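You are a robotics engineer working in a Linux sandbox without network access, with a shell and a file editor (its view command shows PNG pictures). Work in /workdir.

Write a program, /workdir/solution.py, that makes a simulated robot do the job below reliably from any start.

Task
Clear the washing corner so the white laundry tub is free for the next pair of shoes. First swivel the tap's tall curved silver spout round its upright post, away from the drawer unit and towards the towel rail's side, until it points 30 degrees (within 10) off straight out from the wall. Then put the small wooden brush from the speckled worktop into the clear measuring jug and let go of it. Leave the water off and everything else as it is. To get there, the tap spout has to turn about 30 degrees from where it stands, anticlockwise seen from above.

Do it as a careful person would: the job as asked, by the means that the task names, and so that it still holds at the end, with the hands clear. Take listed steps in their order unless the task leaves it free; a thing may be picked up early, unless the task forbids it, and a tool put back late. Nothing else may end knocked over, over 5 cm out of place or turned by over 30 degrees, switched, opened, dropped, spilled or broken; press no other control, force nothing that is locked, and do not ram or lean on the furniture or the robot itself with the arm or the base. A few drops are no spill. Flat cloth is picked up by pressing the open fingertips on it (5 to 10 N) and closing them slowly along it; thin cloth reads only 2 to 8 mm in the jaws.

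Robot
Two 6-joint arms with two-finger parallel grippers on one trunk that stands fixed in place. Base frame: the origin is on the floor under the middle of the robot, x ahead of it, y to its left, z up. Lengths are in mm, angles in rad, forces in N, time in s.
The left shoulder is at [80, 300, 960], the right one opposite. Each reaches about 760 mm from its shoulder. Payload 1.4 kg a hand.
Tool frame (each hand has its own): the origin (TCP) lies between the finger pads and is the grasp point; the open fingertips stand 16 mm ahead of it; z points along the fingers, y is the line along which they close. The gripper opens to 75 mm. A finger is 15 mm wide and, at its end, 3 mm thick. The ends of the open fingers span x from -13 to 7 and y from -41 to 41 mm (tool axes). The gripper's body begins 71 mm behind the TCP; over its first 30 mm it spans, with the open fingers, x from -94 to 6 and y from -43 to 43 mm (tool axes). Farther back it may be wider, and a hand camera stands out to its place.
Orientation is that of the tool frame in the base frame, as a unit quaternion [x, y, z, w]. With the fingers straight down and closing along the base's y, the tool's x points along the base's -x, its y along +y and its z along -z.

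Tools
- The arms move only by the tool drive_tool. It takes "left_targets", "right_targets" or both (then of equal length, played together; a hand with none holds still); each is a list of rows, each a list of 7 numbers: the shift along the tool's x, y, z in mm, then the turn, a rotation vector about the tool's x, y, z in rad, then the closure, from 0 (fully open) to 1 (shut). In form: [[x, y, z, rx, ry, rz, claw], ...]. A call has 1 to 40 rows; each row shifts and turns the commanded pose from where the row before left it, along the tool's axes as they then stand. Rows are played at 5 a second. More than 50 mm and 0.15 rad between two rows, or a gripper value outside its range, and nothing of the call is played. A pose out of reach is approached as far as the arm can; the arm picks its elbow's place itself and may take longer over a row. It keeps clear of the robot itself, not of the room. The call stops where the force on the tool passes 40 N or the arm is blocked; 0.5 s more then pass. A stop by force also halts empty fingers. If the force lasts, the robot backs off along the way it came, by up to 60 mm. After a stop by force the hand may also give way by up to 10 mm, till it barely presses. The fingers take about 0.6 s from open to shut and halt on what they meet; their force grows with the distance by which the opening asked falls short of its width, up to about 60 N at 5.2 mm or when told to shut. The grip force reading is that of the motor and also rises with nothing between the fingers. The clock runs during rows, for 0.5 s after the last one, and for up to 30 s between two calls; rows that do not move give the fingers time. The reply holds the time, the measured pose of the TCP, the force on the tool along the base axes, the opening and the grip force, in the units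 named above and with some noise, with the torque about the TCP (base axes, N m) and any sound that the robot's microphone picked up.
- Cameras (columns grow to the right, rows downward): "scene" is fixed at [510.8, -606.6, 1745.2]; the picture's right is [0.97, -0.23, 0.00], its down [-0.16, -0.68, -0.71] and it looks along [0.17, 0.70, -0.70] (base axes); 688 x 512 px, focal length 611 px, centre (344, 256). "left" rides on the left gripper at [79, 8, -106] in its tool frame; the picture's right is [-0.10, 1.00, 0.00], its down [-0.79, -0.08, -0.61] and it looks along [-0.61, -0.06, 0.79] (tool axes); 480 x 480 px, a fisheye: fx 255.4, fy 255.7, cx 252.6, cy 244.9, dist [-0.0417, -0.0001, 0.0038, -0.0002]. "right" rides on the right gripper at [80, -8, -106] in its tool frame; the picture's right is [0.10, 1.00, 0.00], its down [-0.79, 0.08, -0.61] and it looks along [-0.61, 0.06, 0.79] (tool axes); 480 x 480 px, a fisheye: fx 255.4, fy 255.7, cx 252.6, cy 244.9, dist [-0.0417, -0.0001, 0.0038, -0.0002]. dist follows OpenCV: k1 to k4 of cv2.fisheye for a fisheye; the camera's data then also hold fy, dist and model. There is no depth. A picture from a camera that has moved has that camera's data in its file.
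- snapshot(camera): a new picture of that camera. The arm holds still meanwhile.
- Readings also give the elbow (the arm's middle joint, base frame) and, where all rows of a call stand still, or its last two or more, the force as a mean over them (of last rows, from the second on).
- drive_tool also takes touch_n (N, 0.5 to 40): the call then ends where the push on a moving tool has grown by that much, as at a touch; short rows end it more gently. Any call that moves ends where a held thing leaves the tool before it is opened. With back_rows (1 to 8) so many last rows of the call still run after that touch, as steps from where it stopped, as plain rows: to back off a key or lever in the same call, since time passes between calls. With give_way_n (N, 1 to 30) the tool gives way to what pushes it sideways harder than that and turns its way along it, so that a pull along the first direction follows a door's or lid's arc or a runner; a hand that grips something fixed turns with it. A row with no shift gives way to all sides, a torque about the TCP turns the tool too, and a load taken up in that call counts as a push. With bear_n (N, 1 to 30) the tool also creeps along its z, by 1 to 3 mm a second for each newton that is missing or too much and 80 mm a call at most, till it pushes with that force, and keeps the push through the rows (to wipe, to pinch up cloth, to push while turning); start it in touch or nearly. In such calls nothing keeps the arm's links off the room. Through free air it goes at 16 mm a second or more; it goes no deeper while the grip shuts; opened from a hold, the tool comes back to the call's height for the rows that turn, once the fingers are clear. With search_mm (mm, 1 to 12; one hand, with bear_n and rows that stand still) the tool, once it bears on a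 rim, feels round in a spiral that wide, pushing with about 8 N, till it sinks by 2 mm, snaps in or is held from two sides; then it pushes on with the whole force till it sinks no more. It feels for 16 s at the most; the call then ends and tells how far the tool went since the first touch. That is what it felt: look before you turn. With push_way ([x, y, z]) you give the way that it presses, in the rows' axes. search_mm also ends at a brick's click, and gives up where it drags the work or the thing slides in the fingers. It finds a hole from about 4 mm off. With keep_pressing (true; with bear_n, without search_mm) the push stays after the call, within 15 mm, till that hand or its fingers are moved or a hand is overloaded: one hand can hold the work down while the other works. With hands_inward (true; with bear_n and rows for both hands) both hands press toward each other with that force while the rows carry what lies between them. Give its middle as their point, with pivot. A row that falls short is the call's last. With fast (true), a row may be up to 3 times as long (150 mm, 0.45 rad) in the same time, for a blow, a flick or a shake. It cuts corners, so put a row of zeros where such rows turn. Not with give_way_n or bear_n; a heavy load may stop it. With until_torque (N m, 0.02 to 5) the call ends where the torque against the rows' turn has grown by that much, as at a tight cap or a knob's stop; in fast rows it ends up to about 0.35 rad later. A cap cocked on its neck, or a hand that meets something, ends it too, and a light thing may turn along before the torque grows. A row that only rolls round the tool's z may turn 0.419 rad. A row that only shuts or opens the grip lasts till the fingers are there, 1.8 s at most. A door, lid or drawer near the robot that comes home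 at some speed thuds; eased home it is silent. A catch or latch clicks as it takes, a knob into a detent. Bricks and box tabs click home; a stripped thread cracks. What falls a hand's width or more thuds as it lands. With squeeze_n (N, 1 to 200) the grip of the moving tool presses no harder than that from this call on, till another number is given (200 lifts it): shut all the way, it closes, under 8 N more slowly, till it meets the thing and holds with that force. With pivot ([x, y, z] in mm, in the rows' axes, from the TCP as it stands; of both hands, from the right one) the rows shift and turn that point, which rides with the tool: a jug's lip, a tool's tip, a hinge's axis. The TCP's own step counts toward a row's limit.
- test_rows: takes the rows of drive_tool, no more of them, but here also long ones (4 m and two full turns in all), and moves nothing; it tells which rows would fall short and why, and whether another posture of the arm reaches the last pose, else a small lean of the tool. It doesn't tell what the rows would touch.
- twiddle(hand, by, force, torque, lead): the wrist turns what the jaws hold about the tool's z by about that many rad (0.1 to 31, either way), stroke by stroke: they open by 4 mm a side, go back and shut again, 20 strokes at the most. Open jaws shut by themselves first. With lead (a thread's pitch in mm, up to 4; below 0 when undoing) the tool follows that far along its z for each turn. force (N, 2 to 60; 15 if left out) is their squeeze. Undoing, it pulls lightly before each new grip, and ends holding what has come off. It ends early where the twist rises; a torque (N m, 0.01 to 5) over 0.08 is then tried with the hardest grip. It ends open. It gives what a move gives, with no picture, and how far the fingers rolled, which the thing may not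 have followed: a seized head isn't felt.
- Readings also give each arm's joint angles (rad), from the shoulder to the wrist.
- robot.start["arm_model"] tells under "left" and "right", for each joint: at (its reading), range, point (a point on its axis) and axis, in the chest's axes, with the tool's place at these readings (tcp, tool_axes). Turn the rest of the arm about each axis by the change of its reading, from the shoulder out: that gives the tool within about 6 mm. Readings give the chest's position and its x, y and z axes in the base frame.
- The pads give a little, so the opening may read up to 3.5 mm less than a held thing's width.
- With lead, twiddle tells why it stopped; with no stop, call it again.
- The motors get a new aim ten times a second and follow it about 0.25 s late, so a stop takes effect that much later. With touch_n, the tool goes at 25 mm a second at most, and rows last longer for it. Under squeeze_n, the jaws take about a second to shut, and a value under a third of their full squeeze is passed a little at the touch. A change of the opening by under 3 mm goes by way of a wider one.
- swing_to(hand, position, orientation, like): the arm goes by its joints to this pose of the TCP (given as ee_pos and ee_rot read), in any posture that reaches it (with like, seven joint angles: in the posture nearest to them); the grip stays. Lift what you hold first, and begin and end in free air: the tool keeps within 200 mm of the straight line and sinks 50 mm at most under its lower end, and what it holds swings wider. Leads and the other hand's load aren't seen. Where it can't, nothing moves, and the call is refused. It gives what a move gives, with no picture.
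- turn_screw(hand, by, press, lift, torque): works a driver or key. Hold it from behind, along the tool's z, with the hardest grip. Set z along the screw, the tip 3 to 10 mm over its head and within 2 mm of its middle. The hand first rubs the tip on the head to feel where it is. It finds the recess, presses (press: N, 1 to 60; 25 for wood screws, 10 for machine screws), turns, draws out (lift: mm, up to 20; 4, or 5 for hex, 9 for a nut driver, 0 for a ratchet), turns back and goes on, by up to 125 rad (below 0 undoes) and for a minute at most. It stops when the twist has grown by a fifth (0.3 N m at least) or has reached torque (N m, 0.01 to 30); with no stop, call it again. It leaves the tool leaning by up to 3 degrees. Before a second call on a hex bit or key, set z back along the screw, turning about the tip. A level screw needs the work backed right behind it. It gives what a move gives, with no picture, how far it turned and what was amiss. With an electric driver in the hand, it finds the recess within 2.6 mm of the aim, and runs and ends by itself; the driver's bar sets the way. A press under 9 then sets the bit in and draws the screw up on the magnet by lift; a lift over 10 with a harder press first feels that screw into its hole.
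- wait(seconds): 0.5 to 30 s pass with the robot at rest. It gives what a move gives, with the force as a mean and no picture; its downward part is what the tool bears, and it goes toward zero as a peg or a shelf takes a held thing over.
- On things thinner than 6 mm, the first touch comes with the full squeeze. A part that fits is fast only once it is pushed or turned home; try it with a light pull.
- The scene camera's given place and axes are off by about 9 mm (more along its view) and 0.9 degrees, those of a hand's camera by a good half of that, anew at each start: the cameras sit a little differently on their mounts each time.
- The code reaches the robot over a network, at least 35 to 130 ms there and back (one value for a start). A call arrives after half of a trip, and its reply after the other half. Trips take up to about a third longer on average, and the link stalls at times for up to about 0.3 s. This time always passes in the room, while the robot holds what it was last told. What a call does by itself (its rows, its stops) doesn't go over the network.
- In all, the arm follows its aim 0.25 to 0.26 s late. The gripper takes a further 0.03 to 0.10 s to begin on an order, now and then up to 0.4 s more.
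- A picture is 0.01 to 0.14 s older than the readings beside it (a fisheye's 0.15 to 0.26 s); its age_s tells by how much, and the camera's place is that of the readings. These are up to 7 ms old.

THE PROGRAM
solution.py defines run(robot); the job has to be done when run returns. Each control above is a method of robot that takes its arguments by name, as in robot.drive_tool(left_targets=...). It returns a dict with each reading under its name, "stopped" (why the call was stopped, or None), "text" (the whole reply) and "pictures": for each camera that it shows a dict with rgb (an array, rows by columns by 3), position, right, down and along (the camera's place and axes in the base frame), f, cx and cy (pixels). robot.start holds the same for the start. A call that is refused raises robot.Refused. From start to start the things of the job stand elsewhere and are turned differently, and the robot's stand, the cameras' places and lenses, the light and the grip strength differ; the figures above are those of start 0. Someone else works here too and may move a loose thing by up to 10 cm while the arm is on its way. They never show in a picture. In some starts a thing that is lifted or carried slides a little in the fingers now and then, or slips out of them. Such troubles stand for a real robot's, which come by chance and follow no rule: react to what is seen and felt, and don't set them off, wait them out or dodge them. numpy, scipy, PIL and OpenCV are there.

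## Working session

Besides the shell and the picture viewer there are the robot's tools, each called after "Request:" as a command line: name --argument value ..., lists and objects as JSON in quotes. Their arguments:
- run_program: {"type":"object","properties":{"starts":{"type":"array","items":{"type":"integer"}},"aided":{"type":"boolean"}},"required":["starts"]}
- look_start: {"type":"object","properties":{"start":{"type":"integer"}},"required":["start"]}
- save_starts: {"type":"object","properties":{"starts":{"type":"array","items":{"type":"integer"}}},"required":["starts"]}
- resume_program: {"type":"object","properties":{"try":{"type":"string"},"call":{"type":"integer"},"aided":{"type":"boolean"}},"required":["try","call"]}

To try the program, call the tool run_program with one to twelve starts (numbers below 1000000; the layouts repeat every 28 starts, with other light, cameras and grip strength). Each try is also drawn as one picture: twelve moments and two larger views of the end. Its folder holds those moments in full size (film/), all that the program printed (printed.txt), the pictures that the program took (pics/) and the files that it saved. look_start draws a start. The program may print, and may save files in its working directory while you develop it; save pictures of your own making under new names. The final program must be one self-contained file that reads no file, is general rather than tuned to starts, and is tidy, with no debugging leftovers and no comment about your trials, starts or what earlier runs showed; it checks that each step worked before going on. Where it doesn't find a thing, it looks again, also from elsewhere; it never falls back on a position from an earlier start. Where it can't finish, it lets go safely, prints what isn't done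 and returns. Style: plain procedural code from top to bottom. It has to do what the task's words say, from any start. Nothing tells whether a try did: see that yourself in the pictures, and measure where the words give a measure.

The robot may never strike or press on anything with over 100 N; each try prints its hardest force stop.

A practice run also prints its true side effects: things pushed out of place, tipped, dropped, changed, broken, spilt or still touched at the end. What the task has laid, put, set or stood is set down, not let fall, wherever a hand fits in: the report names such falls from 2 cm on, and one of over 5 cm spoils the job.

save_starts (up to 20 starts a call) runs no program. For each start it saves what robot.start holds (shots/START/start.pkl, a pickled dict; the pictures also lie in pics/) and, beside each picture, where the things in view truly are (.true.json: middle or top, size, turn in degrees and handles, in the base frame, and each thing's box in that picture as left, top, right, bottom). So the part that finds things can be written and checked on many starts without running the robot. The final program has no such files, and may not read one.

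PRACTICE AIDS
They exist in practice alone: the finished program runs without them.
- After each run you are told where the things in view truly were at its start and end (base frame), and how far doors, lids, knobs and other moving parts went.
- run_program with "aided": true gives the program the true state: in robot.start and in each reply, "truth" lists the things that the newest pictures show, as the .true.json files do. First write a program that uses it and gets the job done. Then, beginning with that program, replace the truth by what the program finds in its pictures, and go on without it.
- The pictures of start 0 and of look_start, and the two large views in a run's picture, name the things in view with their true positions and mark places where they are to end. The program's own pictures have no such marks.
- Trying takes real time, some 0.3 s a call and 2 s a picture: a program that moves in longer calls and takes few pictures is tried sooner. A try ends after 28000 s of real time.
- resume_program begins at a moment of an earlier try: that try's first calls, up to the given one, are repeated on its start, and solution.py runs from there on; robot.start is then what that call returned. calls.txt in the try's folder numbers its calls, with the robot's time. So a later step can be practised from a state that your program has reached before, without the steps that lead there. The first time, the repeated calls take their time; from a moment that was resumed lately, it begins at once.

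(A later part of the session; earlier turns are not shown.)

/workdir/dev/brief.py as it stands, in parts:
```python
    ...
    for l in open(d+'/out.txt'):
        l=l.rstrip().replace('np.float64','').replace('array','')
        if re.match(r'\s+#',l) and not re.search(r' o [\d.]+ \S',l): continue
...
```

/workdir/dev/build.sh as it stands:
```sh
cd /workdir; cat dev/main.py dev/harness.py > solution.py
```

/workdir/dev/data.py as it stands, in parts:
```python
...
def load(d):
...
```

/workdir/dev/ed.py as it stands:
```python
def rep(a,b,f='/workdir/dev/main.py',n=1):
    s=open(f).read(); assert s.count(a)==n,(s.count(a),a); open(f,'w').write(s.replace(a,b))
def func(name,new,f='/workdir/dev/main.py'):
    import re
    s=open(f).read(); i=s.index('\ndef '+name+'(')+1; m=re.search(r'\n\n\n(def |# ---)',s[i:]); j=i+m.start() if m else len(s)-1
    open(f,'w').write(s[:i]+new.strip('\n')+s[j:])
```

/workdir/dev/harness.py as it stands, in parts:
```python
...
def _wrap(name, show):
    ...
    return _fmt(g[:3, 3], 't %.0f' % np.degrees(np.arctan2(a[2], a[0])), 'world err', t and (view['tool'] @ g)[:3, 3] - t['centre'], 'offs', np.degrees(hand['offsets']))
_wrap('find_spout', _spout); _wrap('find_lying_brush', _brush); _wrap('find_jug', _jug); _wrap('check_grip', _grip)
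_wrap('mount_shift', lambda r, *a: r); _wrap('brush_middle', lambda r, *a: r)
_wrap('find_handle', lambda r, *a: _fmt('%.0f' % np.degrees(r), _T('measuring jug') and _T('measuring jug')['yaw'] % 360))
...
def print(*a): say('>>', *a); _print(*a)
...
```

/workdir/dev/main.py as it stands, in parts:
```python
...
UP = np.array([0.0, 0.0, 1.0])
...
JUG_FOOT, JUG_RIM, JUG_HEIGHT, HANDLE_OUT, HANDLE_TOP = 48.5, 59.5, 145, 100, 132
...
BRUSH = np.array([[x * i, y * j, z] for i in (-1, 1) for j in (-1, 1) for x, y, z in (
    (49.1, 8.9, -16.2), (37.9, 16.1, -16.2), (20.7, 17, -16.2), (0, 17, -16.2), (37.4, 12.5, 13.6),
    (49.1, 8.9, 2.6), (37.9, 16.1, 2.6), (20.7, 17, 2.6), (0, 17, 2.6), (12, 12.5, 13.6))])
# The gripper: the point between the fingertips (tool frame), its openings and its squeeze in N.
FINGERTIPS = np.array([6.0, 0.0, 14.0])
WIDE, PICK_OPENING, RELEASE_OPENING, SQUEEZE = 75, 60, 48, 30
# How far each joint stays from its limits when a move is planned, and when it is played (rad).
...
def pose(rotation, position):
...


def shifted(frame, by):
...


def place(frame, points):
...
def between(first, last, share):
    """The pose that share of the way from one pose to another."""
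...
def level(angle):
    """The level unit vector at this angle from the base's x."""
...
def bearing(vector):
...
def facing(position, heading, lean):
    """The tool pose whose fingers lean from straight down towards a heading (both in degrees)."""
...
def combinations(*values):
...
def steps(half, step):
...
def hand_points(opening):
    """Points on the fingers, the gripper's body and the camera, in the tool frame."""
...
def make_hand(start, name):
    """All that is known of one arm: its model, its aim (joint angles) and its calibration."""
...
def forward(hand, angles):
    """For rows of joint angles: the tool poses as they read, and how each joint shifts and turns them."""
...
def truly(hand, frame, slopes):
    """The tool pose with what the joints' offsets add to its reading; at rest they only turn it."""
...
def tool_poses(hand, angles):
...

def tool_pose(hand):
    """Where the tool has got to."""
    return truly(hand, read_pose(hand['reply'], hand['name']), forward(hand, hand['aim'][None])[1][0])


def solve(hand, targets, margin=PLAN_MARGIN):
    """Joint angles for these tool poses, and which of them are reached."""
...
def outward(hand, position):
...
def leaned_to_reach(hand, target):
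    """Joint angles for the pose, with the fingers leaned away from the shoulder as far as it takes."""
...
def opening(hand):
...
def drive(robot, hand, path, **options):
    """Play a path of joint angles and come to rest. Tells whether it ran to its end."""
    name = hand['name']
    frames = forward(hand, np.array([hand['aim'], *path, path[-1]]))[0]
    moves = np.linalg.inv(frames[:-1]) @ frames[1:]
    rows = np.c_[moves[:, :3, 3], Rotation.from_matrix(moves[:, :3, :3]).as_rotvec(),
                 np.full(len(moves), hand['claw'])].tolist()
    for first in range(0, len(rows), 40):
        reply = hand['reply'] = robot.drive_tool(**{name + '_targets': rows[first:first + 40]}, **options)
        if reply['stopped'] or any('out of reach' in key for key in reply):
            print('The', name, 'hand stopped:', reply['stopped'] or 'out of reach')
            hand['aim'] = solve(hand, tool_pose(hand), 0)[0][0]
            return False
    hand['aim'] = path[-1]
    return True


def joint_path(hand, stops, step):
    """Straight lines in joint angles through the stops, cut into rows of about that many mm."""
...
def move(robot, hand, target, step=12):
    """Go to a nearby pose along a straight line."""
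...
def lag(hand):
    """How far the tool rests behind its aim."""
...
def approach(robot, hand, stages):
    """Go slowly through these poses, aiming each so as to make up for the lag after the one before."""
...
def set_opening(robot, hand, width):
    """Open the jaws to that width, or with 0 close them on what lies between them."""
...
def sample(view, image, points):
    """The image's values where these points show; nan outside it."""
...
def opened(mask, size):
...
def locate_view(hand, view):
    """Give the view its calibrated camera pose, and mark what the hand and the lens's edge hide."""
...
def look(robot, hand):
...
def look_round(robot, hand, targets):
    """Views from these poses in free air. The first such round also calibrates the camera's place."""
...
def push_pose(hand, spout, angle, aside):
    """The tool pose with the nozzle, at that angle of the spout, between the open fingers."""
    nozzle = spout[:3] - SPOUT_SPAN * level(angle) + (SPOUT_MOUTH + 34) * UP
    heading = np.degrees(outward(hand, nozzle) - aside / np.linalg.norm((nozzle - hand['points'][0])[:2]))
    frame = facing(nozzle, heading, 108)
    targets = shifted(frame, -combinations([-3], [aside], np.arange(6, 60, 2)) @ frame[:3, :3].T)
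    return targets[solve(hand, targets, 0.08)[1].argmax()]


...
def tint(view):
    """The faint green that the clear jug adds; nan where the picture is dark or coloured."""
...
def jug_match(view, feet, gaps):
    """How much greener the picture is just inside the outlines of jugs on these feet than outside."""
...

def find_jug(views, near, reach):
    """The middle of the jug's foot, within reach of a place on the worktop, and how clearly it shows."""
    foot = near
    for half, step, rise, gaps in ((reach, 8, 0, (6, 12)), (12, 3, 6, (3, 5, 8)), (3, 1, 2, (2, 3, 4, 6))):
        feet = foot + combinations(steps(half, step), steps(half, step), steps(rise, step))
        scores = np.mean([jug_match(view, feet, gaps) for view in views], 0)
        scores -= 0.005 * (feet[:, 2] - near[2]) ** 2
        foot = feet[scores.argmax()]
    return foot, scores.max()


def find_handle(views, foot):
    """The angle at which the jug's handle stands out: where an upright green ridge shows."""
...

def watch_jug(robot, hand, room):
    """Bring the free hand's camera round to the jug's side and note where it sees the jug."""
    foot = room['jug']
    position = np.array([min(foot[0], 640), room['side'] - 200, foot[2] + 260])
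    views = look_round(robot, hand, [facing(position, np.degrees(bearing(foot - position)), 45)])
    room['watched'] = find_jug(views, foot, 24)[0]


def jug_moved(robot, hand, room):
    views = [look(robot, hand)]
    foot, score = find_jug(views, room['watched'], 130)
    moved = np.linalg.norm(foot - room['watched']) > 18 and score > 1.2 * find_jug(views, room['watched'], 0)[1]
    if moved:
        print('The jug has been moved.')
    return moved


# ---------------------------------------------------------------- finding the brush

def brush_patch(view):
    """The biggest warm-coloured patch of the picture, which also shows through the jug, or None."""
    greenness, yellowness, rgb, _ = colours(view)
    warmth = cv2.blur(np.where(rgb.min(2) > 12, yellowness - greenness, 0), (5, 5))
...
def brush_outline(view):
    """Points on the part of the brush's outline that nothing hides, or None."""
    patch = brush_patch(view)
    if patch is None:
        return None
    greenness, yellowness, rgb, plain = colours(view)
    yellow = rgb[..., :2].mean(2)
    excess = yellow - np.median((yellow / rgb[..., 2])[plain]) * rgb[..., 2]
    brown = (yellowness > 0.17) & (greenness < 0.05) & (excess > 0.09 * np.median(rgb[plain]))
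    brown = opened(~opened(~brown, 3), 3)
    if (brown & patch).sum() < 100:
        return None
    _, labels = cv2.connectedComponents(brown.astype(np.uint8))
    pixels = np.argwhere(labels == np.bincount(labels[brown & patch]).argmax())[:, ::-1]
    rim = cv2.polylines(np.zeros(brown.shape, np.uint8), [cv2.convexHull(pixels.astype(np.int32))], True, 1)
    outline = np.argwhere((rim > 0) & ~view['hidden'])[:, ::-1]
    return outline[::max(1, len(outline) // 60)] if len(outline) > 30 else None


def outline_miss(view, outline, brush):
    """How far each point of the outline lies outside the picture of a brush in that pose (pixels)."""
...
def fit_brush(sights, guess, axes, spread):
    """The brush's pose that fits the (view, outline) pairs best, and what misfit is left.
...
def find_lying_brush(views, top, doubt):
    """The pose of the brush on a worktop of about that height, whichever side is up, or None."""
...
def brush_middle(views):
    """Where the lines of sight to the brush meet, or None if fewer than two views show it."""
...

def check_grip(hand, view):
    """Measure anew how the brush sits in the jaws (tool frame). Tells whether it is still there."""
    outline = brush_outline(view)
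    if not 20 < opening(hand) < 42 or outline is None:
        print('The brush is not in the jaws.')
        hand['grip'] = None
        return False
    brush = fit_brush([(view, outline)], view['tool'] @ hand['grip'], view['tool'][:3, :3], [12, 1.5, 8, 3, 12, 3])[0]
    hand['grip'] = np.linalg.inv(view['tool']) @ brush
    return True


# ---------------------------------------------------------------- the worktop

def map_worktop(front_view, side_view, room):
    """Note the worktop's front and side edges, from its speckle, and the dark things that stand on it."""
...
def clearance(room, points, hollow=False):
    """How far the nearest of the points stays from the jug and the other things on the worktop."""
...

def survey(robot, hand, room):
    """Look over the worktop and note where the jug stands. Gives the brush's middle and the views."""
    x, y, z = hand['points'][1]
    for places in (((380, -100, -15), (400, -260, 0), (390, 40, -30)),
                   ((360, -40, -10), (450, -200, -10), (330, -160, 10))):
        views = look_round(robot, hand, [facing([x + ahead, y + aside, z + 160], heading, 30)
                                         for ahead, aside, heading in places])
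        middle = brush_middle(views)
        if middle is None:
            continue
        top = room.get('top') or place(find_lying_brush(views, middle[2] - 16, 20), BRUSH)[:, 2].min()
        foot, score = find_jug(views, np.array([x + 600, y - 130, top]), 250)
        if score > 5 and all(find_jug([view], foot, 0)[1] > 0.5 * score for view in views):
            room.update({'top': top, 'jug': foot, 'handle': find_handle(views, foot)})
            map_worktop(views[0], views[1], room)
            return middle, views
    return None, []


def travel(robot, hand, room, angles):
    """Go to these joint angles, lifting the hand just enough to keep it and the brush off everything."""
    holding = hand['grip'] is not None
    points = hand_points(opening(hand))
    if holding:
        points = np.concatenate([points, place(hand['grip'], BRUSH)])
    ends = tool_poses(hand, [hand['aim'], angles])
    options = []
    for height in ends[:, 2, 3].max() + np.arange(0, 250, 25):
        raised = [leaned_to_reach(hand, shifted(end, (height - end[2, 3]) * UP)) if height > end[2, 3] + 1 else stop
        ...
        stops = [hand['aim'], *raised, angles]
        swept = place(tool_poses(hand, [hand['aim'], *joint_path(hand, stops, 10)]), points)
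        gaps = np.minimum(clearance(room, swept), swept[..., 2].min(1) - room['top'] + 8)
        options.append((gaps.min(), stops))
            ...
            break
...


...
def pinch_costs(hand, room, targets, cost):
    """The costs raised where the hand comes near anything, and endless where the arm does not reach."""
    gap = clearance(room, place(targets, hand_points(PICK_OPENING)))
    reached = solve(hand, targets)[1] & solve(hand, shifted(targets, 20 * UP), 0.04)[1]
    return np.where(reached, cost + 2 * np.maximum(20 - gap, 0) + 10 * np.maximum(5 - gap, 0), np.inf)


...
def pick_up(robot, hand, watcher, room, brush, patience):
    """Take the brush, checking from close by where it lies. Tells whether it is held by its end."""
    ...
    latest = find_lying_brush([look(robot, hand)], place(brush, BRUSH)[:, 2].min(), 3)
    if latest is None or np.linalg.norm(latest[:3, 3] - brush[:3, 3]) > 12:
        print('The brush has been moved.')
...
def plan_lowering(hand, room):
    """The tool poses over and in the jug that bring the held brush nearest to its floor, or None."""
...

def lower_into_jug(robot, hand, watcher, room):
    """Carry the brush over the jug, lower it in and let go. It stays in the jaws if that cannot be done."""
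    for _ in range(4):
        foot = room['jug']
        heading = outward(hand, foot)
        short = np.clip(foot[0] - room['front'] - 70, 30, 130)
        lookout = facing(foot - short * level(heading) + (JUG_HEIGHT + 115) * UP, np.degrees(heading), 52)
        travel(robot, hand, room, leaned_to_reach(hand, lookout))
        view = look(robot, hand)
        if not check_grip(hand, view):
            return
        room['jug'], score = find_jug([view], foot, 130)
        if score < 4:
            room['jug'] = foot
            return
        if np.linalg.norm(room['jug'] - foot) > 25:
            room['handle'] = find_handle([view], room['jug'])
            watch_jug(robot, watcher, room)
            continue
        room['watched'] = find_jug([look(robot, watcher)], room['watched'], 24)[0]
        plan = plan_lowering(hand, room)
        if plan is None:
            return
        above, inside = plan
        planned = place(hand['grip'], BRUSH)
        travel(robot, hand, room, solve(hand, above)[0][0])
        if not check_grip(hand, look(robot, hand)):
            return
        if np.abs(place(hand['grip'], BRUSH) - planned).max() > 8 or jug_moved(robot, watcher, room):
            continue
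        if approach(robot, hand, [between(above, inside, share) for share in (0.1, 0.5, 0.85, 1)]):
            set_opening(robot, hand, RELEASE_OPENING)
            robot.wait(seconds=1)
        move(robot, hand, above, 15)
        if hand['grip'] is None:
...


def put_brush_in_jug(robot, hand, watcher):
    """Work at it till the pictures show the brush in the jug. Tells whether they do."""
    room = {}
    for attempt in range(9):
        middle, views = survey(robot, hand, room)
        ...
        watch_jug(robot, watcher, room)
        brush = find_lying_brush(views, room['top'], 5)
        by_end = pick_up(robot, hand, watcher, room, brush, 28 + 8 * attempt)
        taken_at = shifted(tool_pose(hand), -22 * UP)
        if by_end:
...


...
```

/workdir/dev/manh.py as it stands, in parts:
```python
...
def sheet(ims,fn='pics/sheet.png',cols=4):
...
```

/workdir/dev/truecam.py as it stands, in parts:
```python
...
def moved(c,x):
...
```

View /workdir/pics/sheet.png

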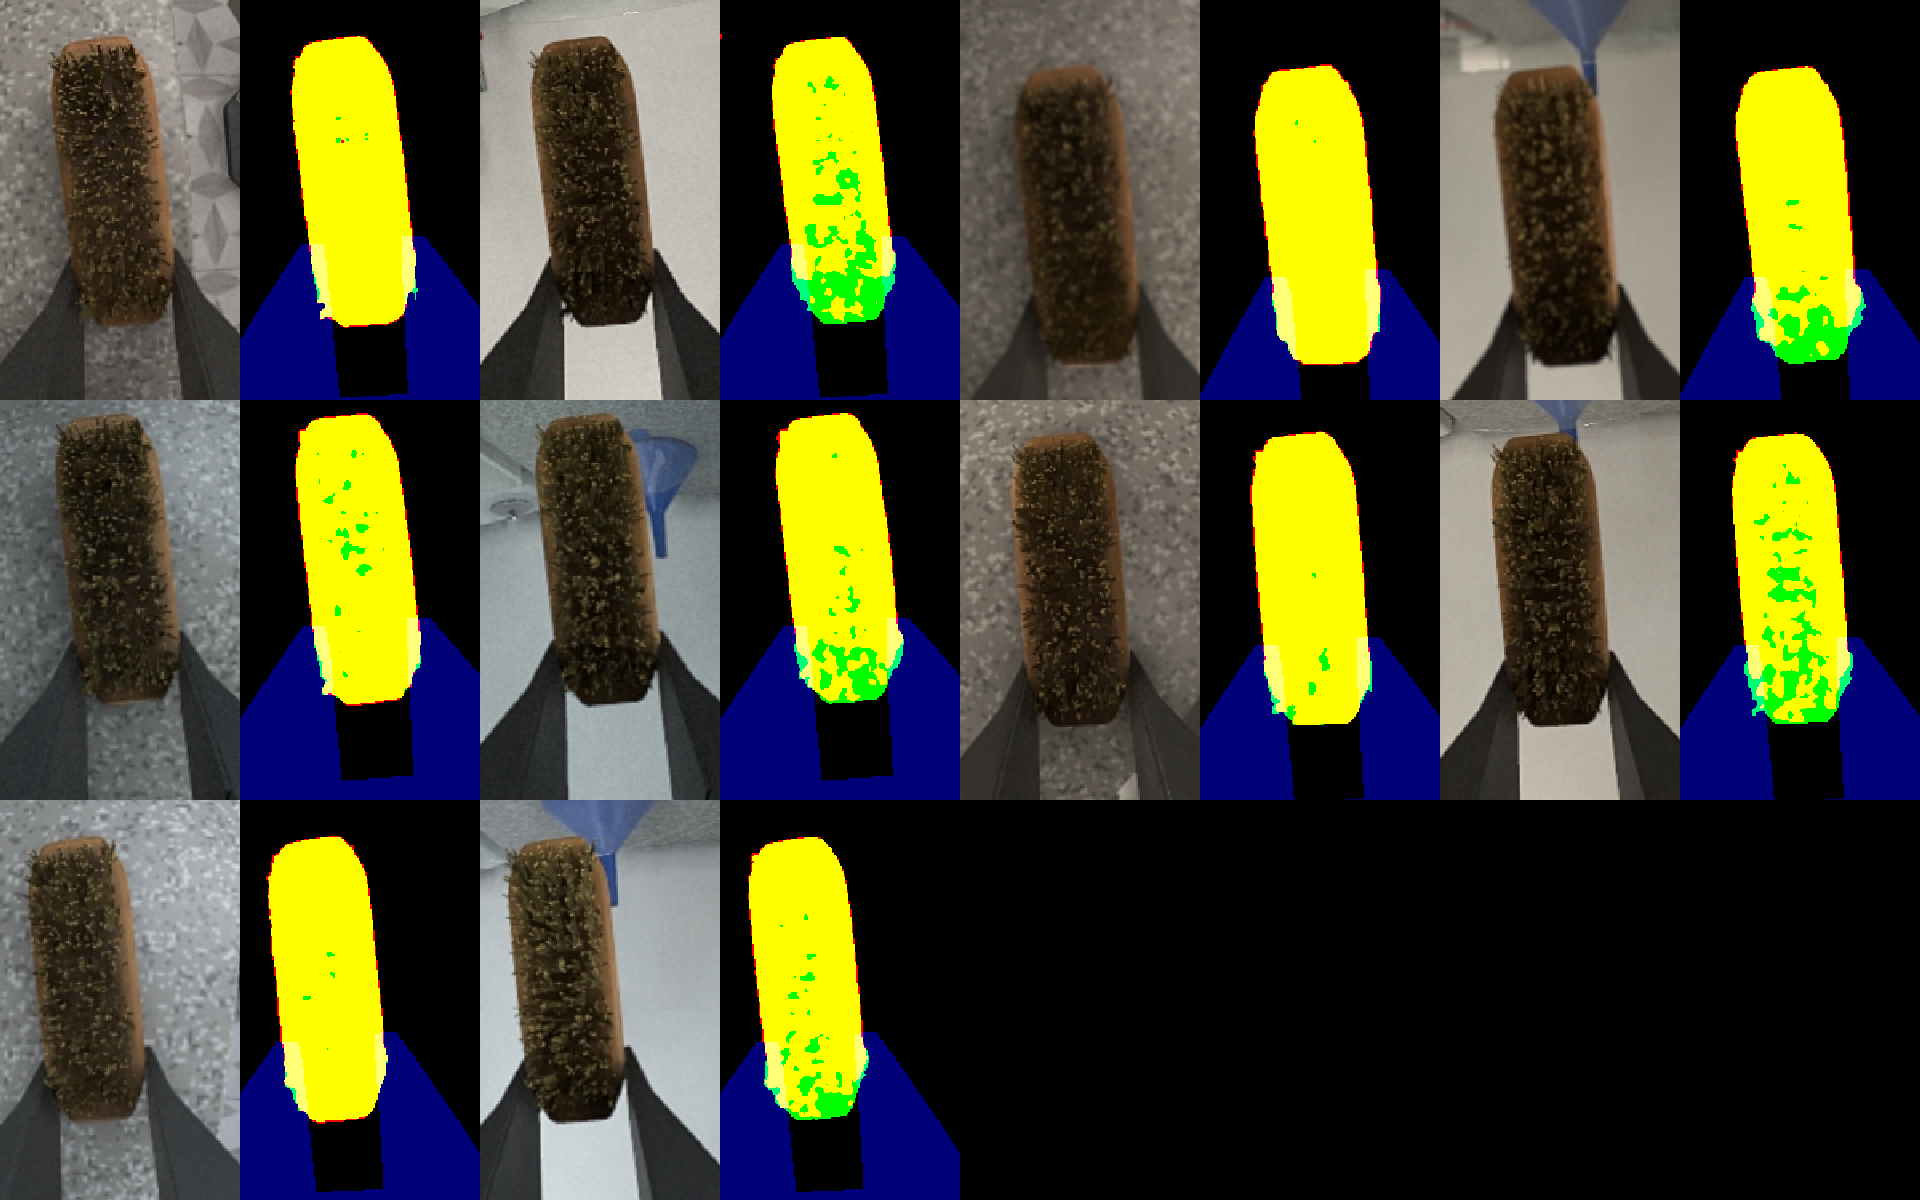

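```bash
cd /workdir/dev; cat > p2.py <<'E'
from ed import *
rep("""    brown = (yellowness > 0.17) & (greenness < 0.05) & (excess > 0.09 * np.median(rgb[plain]))
""","""    brown = (yellowness > 0.21) & (greenness < 0.05) & (excess > 0.025 * np.median(rgb[plain]))
""")
E
python p2.py; cat > t30.py <<'E'
from rep import *
for d in ('009_start7','009_start2','009_start18','009_start10','008_start0'):
    V,H=pickle.load(open(f'/tmp/{d}.pkl','rb')); print(d); g=None; n=0; last=None; rows=[]
    for i,v in V.items():
        if v['hand']!='left' or i>135: continue
        t=v['truth']['suede brush']
        if v['opening']>45:
            g=None
            if np.linalg.norm(v['tool'][:3,3]-t['centre'])<130:
                b=find_lying_brush([v],870,5); last=b
                print('  lying',i,b[:3,3]-t['centre'],'up %.0f'%b[2,2],'yaw %.1f'%((np.degrees(bearing(b[:3,0]))-t['yaw']+90)%180-90))
        else:
            ol=brush_outline(v)
            if g is None:
                g=np.linalg.inv(v['tool'])@pose(last[:3,:3],t['centre']); g[1,3]=0
                a=g[:3,0]*np.sign(g[0,0]); print('  first',g[:3,3],'t %.0f'%np.degrees(np.arctan2(a[2],a[0]))); first=True
            m=np.abs(outline_miss(v,ol,v['tool']@g))
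            b,c=fit_brush([(v,ol)],v['tool']@g,v['tool'][:3,:3],[12,1.5,8,3,12,3]); g2=np.linalg.inv(v['tool'])@b; a=g2[:3,0]*np.sign(g2[0,0])
            print('    held',i,'miss %.1f %.1f'%(np.percentile(m,90),m.max()),g2[:3,3],'t %.0f'%np.degrees(np.arctan2(a[2],a[0])),'err',b[:3,3]-t['centre'],'chg %.1f'%np.abs(place(g,BRUSH)-place(g2,BRUSH)).max())
            if first: g=g2; first=False
E
python t30.py | awk '!/held/ || ++n%1==0' | cut -c1-120 | awk '/first/{c=0} /held/{c++; if(c>4) next} {print}'
```

```text
009_start7
  lying 32 [-0.6 -0.7  2.7] up 1 yaw -0.7
  lying 35 [-0.5 -0.7  3. ] up 1 yaw -0.8
  first [33.3  0.  16.9] t 22
    held 41 miss 3.5 5.2 [34.6 -0.8 15.2] t 26 err [-0.2 -0.6  2.1] chg 5.0
    held 44 miss 1.1 2.0 [35.7 -0.9 15.5] t 28 err [-0.6  0.8  0.3] chg 2.3
    held 47 miss 1.4 2.7 [35.3 -1.  16.7] t 29 err [ 0.7  0.4 -5.2] chg 3.7
    held 49 miss 1.2 1.9 [36.3 -0.9 15.3] t 30 err [-1.4  1.   0.7] chg 3.6
  lying 80 [-1.1 -1.1  3.2] up 1 yaw -0.8
  lying 83 [-0.9 -1.   2.8] up 1 yaw -0.7
  first [33.2  0.  17.5] t 22
    held 89 miss 2.6 3.9 [34.2 -0.  15.3] t 26 err [0.6 0.  2.4] chg 5.6
    held 92 miss 1.1 2.1 [35.1 -0.  15.7] t 28 err [-0.8  0.3  0.5] chg 1.8
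    held 95 miss 1.4 2.3 [35.2 -0.2 16.4] t 30 err [0.7 0.9 1.5] chg 3.9
    held 97 miss 1.0 1.8 [34.6 -0.1 15.9] t 27 err [-0.3  0.6  1.6] chg 1.2
  lying 128 [0.1 1.2 4.2] up 1 yaw -0.1
  lying 131 [0.4 0.9 2.7] up 1 yaw -0.4
009_start2
  lying 32 [-0.2  1.   2.2] up 1 yaw -0.7
  lying 35 [-1.2  1.4  2.5] up 1 yaw -0.9
  first [-9.7  0.  10.4] t -42
    held 40 miss 7.7 8.2 [-14.7   0.1  11.1] t -41 err [4.3 0.8 2.8] chg 6.1
  lying 57 [ 1.4 -1.9  6.1] up 1 yaw -0.1
  lying 60 [ 1.8 -1.6  3.6] up 1 yaw -0.0
  first [29.8  0.  17.9] t 23
    held 66 miss 3.8 5.7 [31.9 -0.6 15. ] t 21 err [ 1.8 -0.3  3.5] chg 4.5
    held 69 miss 1.7 3.2 [32.1 -0.5 14.6] t 19 err [ 1.3 -0.7 -0.7] chg 1.8
    held 72 miss 1.8 3.4 [37.6 -0.5 16. ] t 40 err [ 0.5 -0.9 -6. ] chg 15.6
    held 74 miss 1.7 2.9 [32.5 -0.6 15.2] t 21 err [ 1.9  0.8 -1.7] chg 0.9
  lying 105 [ 1.6 -3.   5.6] up 1 yaw 0.1
  lying 108 [ 1.3 -2.1  3.4] up 1 yaw -0.3
  first [28.6  0.  17.2] t 22
    held 113 miss 4.0 5.7 [30.7 -0.6 13.8] t 21 err [1.4 0.1 3.9] chg 4.8
    held 116 miss 1.9 3.0 [30.9 -0.4 14.6] t 20 err [ 1.4 -0.5 -0.4] chg 1.4
    held 119 miss 2.3 3.6 [30.2 -0.4 15.5] t 21 err [ 2.1 -0.7  0.4] chg 1.9
    held 121 miss 2.3 2.9 [30.9 -0.4 13.9] t 18 err [ 0.7  0.1 -0.5] chg 2.3
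009_start18
  lying 32 [ 4.9 -5.1  1. ] up 1 yaw 0.3
  lying 35 [ 2.2 -3.3  2.4] up 1 yaw -0.1
  first [-5.5  0.   6. ] t -27
    held 39 miss 9.1 10.1 [-10.5   0.1   6.8] t -25 err [ 4.7 -3.   1.5] chg 6.0
  lying 57 [3.1 0.2 3.4] up 1 yaw -0.3
  lying 60 [2.4 2.8 2.5] up 1 yaw -0.2
  lying 72 [3.1 0.2 3.1] up 1 yaw -0.4
  lying 75 [2.  2.4 2.6] up 1 yaw -0.3
  lying 87 [3.8 0.1 3.4] up 1 yaw -0.3
  lying 90 [2.2 2.7 2. ] up 1 yaw 0.1
  lying 102 [3.  0.1 2.9] up 1 yaw -0.4
  lying 105 [2.  2.8 2.8] up 1 yaw -0.2
  lying 117 [ 3.4 -0.1  3.5] up 1 yaw -0.3
  lying 120 [1.9 2.9 2.5] up 1 yaw -0.1
  first [34.1  0.  19.4] t 22
    held 126 miss 2.5 5.4 [35.3 -0.8 17.8] t 26 err [2.2 0.  1.8] chg 4.6
    held 129 miss 1.6 2.2 [36.2 -0.6 17.3] t 27 err [ 2.4 -3.6 -0.7] chg 2.2
    held 132 miss 1.0 1.9 [35.5 -0.6 18.3] t 26 err [ 3.1 -3.3 -1.2] chg 0.8
009_start10
  lying 32 [1.7 0.7 3.2] up 1 yaw -0.1
  lying 35 [ 0.4 -1.5  3.6] up 1 yaw -0.1
  first [-6.4  0.  13.3] t -49
    held 41 miss 13.5 14.4 [-13.9  -0.   10.4] t -46 err [ 2.7 -0.5  7.6] chg 10.7
  lying 58 [-0.1 -0.6  4.6] up 1 yaw 0.4
  lying 61 [ 0.3 -1.   3.4] up 1 yaw 0.1
  first [34.6  0.  18.8] t 22
    held 67 miss 3.1 4.0 [36.   0.2 16.1] t 28 err [ 1.4 -1.2  3. ] chg 7.7
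    held 70 miss 1.1 2.2 [37.7  0.3 15.7] t 32 err [-0.4  2.3 -1.5] chg 4.4
    held 73 miss 1.1 1.8 [35.7  0.3 17.1] t 28 err [1.5 2.  0.1] chg 1.4
008_start0
  lying 32 [ 0.7  1.2 -0.4] up 1 yaw -0.5
  lying 35 [0.8 0.2 4.8] up 1 yaw -0.2
  first [-3.2  0.  10.6] t -15
    held 41 miss 6.8 7.4 [-5.5  0.2  6.8] t -14 err [ 1.3 -0.1  4.3] chg 4.6
  lying 58 [-0.8 -2.4  1.6] up 1 yaw -0.0
  lying 61 [-1.  -2.3  0.3] up 1 yaw 0.4
  first [32.8  0.  15. ] t 22
    held 67 miss 1.6 3.0 [35.1 -0.1 15.8] t 27 err [-0.1 -2.5  0.2] chg 4.7
    held 70 miss 1.1 1.6 [36.3 -0.  15.9] t 30 err [ 1.9  0.6 -1.8] chg 2.8
    held 73 miss 1.4 2.5 [35.8 -0.1 16.8] t 30 err [ 3.4  0.6 -1.4] chg 3.2
```

```bash
cd /workdir; grep -n "kettle" runs/009_start18/out.txt; sed -n '/#100 /,/#106 /p' runs/009_start18/out.txt | sed 's/np.float64//g; s/array//g' | cut -c1-150; python - <<'E'
import pickle
L=pickle.load(open('/workdir/runs/009_start18/log.pkl','rb'))
last=None
for i,(n,k,r) in enumerate(L):
    for t in r.get('truth',[]) or []:
        if t['name']=='kettle' and t!=last and (last is None or (t['centre'],t['yaw'])!=(last['centre'],last['yaw'])): print(i,t); last=t
E
ls runs/009_start18 runs/009_start18/film
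```

```text
173:      TRUTH kettle switch [624.0, 370.0, 908.0] None None 0.0
174:      TRUTH kettle [696.0, 439.0, 984.0] -60.0 0 None
175:      TRUTH kettle lid [682.0, 463.0, 1085.0] None None -0.0
   #100 170.0 l 4 [ 471.  341. 1117.] F [5. 2. 4.] o 60.1 
plan_pinch 0.1s [541.7 330.2 885.6] z [  8. -37. -93.] x [ 20. -91.  37.] True
   #101 176.7 l 30 [542. 331. 947.] F [1. 1. 1.] o 60.1 
   #102 snapshot {'camera': 'left'}
find_lying_brush 0.1s [538.7 299.7 881.3] -76 up -1.0 err (([-3.3,  3.7, -3.7]), (-0.5))
   #103 snapshot {'camera': 'right'}
find_jug 0.1s 1 130 [567.9 180.1 869.2] 14.4 err [-1.5  6.4 -0.8]
plan_pinch 0.1s [530.1 335.5 883.2] z [  9. -36. -93.] x [ 22. -90.  37.] True
   #104 179.2 l 7 [529. 332. 895.] F [7. 2. 1.] o 59.7 
   #105 snapshot {'camera': 'left'}
find_lying_brush 0.1s [538.2 302.4 894. ] 104 up 1.0 err (([-3.8,  6.4,  9. ]), (0.1))
>> The brush has been moved.
   #106 182.1 l 10 [ 530.  332. 1100.] F [5. 2. 4.] o 60.1 
0 {'name': 'kettle', 'centre': [695.0, 438.0, 984.0], 'size': [219.0, 156.0, 196.0], 'yaw': -60.0, 'tilt': 0, 'foot_top_z': [886.0, 1082.0], 'handles': [[742.0, 357.0, 999.0]]}
89 {'name': 'kettle', 'centre': [696.0, 439.0, 984.0], 'size': [219.0, 156.0, 196.0], 'yaw': -60.0, 'tilt': 0, 'foot_top_z': [886.0, 1082.0], 'handles': [[743.0, 357.0, 999.0]]}
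runs/009_start18:
calls.txt
film
film.png
log.pkl
out.txt
pics
printed.txt
solution.py

runs/009_start18/film:
00_0s.png
01_19s.png
02_31s.png
03_49s.png
04_73s.png
05_92s.png
06_106s.png
07_126s.png
08_154s.png
09_187s.png
10_221s.png
11_257s.png
```

```bash
cd /workdir/dev; cat > t31.py <<'E'
from rep import *
ims=[]
def motor(h):
    a=np.radians(np.arange(0,360,30)); 
    return np.array([[440.8+d,297.5+33*np.cos(t),1051.7+33*np.sin(t)] for d in (35,95) for t in a])
for s in (0,10,8,9):
    st=pickle.load(open(f'/workdir/shots/{s}/start.pkl','rb')); c=st['pictures']['scene']; h=make_hand(st,'left')
    def pr(P):
        q=(P-c['position'])@np.transpose([c['right'],c['down'],c['along']]); return q[:,:2]/q[:,2:]*c['f']+[c['cx'],c['cy']]
    u0=pr(np.array([[440,298,1010.]]))[0]; S=4; M=np.array([[S,0,320-S*u0[0]],[0,S,400-S*u0[1]]])
    im=cv2.warpAffine(np.clip(255*(c['rgb']/255.)**0.55,0,255).astype(np.uint8),M,(640,800),flags=cv2.INTER_CUBIC)
    for P,col in ((motor(h),(255,0,0)),(place(h['tool'],hand_points(75)),(0,255,0)),(h['points'],(0,0,255))):
        for u in pr(P): cv2.circle(im,tuple(int(x) for x in (u-u0)*S+[320,400]),2,col,-1)
    ims.append(im)
sheet(ims,cols=4)
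E
rm -f ../pics/sheet.png; python t31.py
```

```text
(no output)
```

View /workdir/pics/sheet.png

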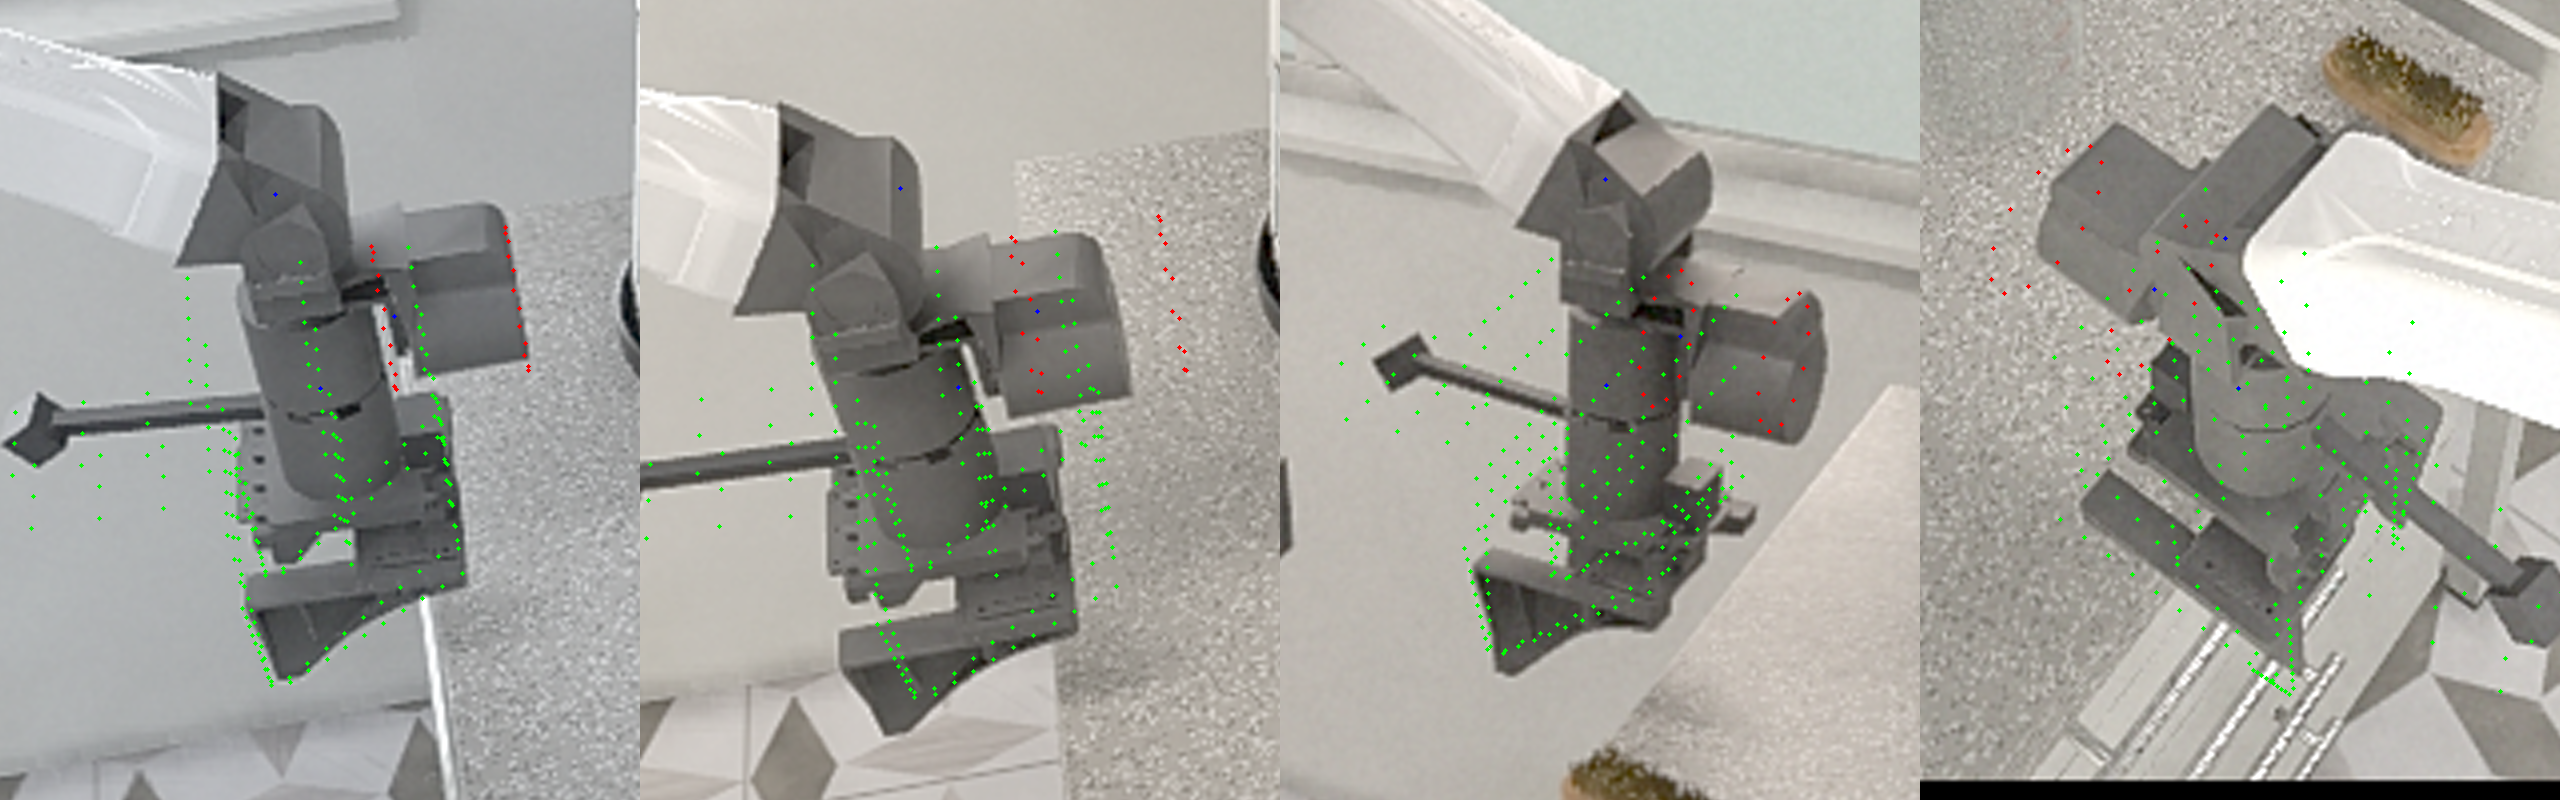

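```bash
cd /workdir/dev; cat > p3.py <<'E'
from ed import *
rep("""# The gripper: the point between the fingertips (tool frame), its openings and its squeeze in N.
FINGERTIPS = np.array([6.0, 0.0, 14.0])
""","""# The gripper: the point between the fingertips and the wrist (tool frame), its openings, its squeeze in N.
FINGERTIPS, WRIST = np.array([6.0, 0.0, 14.0]), np.array([-43.5, 0.0, -166.0])
""")
rep('''def tool_pose(hand):''','''def hand_at(hand, angles, points):
    """Where these points of the tool frame and the wrist's jutting motor are, for rows of joint angles."""
    frames, slopes = forward(hand, angles)
    frames, pitch, yaw = truly(hand, frames, slopes), slopes[:, 3, 3:], slopes[:, 4, 3:]
    wrists = pose(np.stack([yaw, pitch, np.cross(yaw, pitch)], -1), place(frames, WRIST)[:, 0])
    motor = combinations([45, 70, 95], steps(32, 32), [-32, 32])
    return np.concatenate([place(frames, points), place(wrists, motor)], 1)


def tool_pose(hand):''')
rep("""    hand['aim'] = path[-1]
    return True
""","""    hand['aim'] = path[-1]
    return np.linalg.norm(lag(hand)) < 35
""")
rep("Tells whether it ran to its end.","Tells whether the tool got to its end.")
rep("""        swept = place(tool_poses(hand, [hand['aim'], *joint_path(hand, stops, 10)]), points)
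""","""        swept = hand_at(hand, np.array([hand['aim'], *joint_path(hand, stops, 10)]), points)
""")
rep("""    gap = clearance(room, place(targets, hand_points(PICK_OPENING)))
    reached = solve(hand, targets)[1] & solve(hand, shifted(targets, 20 * UP), 0.04)[1]
""","""    angles, reached = solve(hand, targets)
    reached &= solve(hand, shifted(targets, 20 * UP), 0.04)[1]
    gap = clearance(room, hand_at(hand, angles, hand_points(PICK_OPENING)))
""")
func('watch_jug','''
def watch_jug(robot, hand, room):
    """Bring the free hand's camera round to the jug's side and keep a picture of how the jug stands."""
    foot = room['jug']
    position = np.array([min(foot[0], 640), room['side'] - 200, foot[2] + 260])
    room['watched'] = look_round(robot, hand, [facing(position, np.degrees(bearing(foot - position)), 45)])[0]
''')
func('jug_moved','''
def jug_moved(robot, hand, room):
    """Tells whether a broad part of the jug's place looks different now. Each alarm makes it less touchy."""
    views = room['watched'], look(robot, hand)
    locate_view(hand, views[0])
    across = level(bearing(room['jug'] - views[0]['camera'][:3, 3]) + np.pi / 2)
    screen = room['jug'] + steps(70, 2)[:, None, None] * across + np.arange(-40, 150, 2)[:, None] * UP
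    before, now = (sample(view, tint(view), screen) for view in views)
    if (opened(now > before + 10, 5) | opened(now < before - 10, 5)).mean() < room['alarm']:
        return False
    print('The jug may have been moved.')
    room['alarm'] *= 1.5
    return True
''')
rep("""    room = {}
""","""    room = {'top': None, 'alarm': 0.08}
""")
func('find_jug','''
def find_jug(views, near, reach):
    """The middle of the jug's foot, within reach of a place on the worktop, and how clearly it shows."""
    foot = near
    for half, step, rise, gaps in ((reach, 8, 0, (6, 12)), (12, 3, 6, (3, 5, 8)), (3, 1, 2, (2, 3, 4, 6))):
        feet = foot + combinations(steps(half, step), steps(half, step), steps(rise, step))
        scores = np.mean([jug_match(view, feet, gaps) for view in views], 0)
        scores -= 0.015 * (feet[:, 2] - near[2]) ** 2
        foot = feet[scores.argmax()]
    return foot, scores.max()
''')
func('check_grip','''
def check_grip(hand, view):
    """Tells whether the brush is still in the jaws. If it has slid, measures anew how it sits (tool frame)."""
    outline = brush_outline(view)
    if not 20 < opening(hand) < 42 or outline is None:
        print('The brush is not in the jaws.')
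        hand['grip'] = None
        return False
    brush = view['tool'] @ hand['grip']
    if np.percentile(np.abs(outline_miss(view, outline, brush)), 90) > 4.5:
        brush = fit_brush([(view, outline)], brush, view['tool'][:3, :3], [12, 1.5, 6, 3, 8, 3])[0]
        hand['grip'] = np.linalg.inv(view['tool']) @ brush
    return True
''')
func('survey','''
def survey(robot, hand, room):
    """Look over the worktop and note where the jug stands. Gives the brush's middle and the views."""
    x, y, z = hand['points'][1]
    for places in (((380, -100, -15), (400, -260, 0), (390, 40, -30)),
                   ((360, -40, -10), (450, -200, -10), (330, -160, 10))):
        views = look_round(robot, hand, [facing([x + ahead, y + aside, z + 160], heading, 30)
                                         for ahead, aside, heading in places])
        middle = brush_middle(views)
        if middle is None:
            continue
        top = room['top']
        if top is None:
            brush = find_lying_brush(views, middle[2] - 16, 20)
            if brush is None:
                continue
            top = place(brush, BRUSH)[:, 2].min()
        foot, score = find_jug(views, np.array([x + 600, y - 130, top]), 250)
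        if score > 5 and all(find_jug([view], foot, 0)[1] > 0.5 * score for view in views):
            room.update({'top': (top + foot[2]) / 2, 'jug': foot, 'handle': find_handle(views, foot)})
            map_worktop(views[0], views[1], room)
            return middle, views
    return None, []
''')
func('lower_into_jug','''
def lower_into_jug(robot, hand, watcher, room):
    """Carry the brush over the jug, lower it in and let go. It stays in the jaws if that cannot be done."""
    for _ in range(5):
        foot = np.r_[room['jug'][:2], room['top']]
        heading = outward(hand, foot)
        short = np.clip(foot[0] - room['front'] - 70, 30, 130)
        lookout = facing(foot - short * level(heading) + (JUG_HEIGHT + 115) * UP, np.degrees(heading), 36)
        travel(robot, hand, room, leaned_to_reach(hand, lookout))
        room['watched'], view = look(robot, watcher), look(robot, hand)
        seen, score = find_jug([view], foot, 130)
        if not check_grip(hand, view) or score < 4:
            return
        room['jug'] = seen
        if np.linalg.norm(seen - foot) > 25:
            room['handle'] = find_handle([view], seen)
            watch_jug(robot, watcher, room)
            continue
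        grip, plan = hand['grip'], plan_lowering(hand, room)
        if plan is None:
            return
        above, inside = plan
        arrived = travel(robot, hand, room, solve(hand, above)[0][0])
        if not check_grip(hand, look(robot, hand)):
            return
        if not arrived or hand['grip'] is not grip or jug_moved(robot, watcher, room):
            continue
        if approach(robot, hand, [between(above, inside, share) for share in (0.1, 0.5, 0.85, 1)]):
            set_opening(robot, hand, RELEASE_OPENING)
            robot.wait(seconds=1)
        move(robot, hand, above, 15)
        if hand['grip'] is None:
            return
''')
rep("""        brush = find_lying_brush(views, room['top'], 5)
        by_end = pick_up(robot, hand, watcher, room, brush, 28 + 8 * attempt)
""","""        brush = find_lying_brush(views, room['top'], 5)
        by_end = brush is not None and pick_up(robot, hand, watcher, room, brush, 28 + 8 * attempt)
""")
rep("""    if latest is None or np.linalg.norm(latest[:3, 3] - brush[:3, 3]) > 12:""","""    if latest is None or np.linalg.norm(latest[:2, 3] - brush[:2, 3]) > 12:""")
E
python p3.py; cat >> harness.py <<'E'
E
python - <<'E'
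import sys; sys.path.insert(0,'/workdir/dev')
from ed import rep
rep("_wrap('mount_shift'","_wrap('jug_moved', lambda r, *a: r)\n_wrap('mount_shift'",'/workdir/dev/harness.py')
E
cat > t32.py <<'E'
from rep import *
st=pickle.load(open('/workdir/shots/3/start.pkl','rb')); h=make_hand(st,'right'); h['offsets']*=0
for le in (0.2,0.4):
  h['limits'][2,0]=le
  for dy in (-50,0,50):
    sp=np.array([995,-300+dy,940,0.])
    o=[]
    for a in (0,15,30):
        f=push_pose(h,sp,np.radians(a),24); noz=sp[:3]-190*level(np.radians(a))+157*UP
        o.append(((noz-f[:3,3])@f[:3,:3]).round())
    print(le,dy,*o)
E
python t32.py
```

```text
0.2 -50 [-3. 24.  6.] [-3. 24.  6.] [-3. 24. 18.]
0.2 0 [-3. 24.  6.] [-3. 24.  6.] [-3. 24. 10.]
0.2 50 [-3. 24.  6.] [-3. 24.  6.] [-3. 24.  6.]
0.4 -50 [-3. 24.  6.] [-3. 24.  6.] [-3. 24. 22.]
0.4 0 [-3. 24.  6.] [-3. 24.  6.] [-3. 24. 14.]
0.4 50 [-3. 24.  6.] [-3. 24.  6.] [-3. 24. 10.]
```

```bash
cd /workdir/dev; python - <<'E'
from ed import *
rep("solve(hand, targets, 0.08)[1].argmax()","solve(hand, targets, 0.05)[1].argmax()")
E
sh build.sh; cd ..; python -c "import solution"
```

```text
(no output)
```

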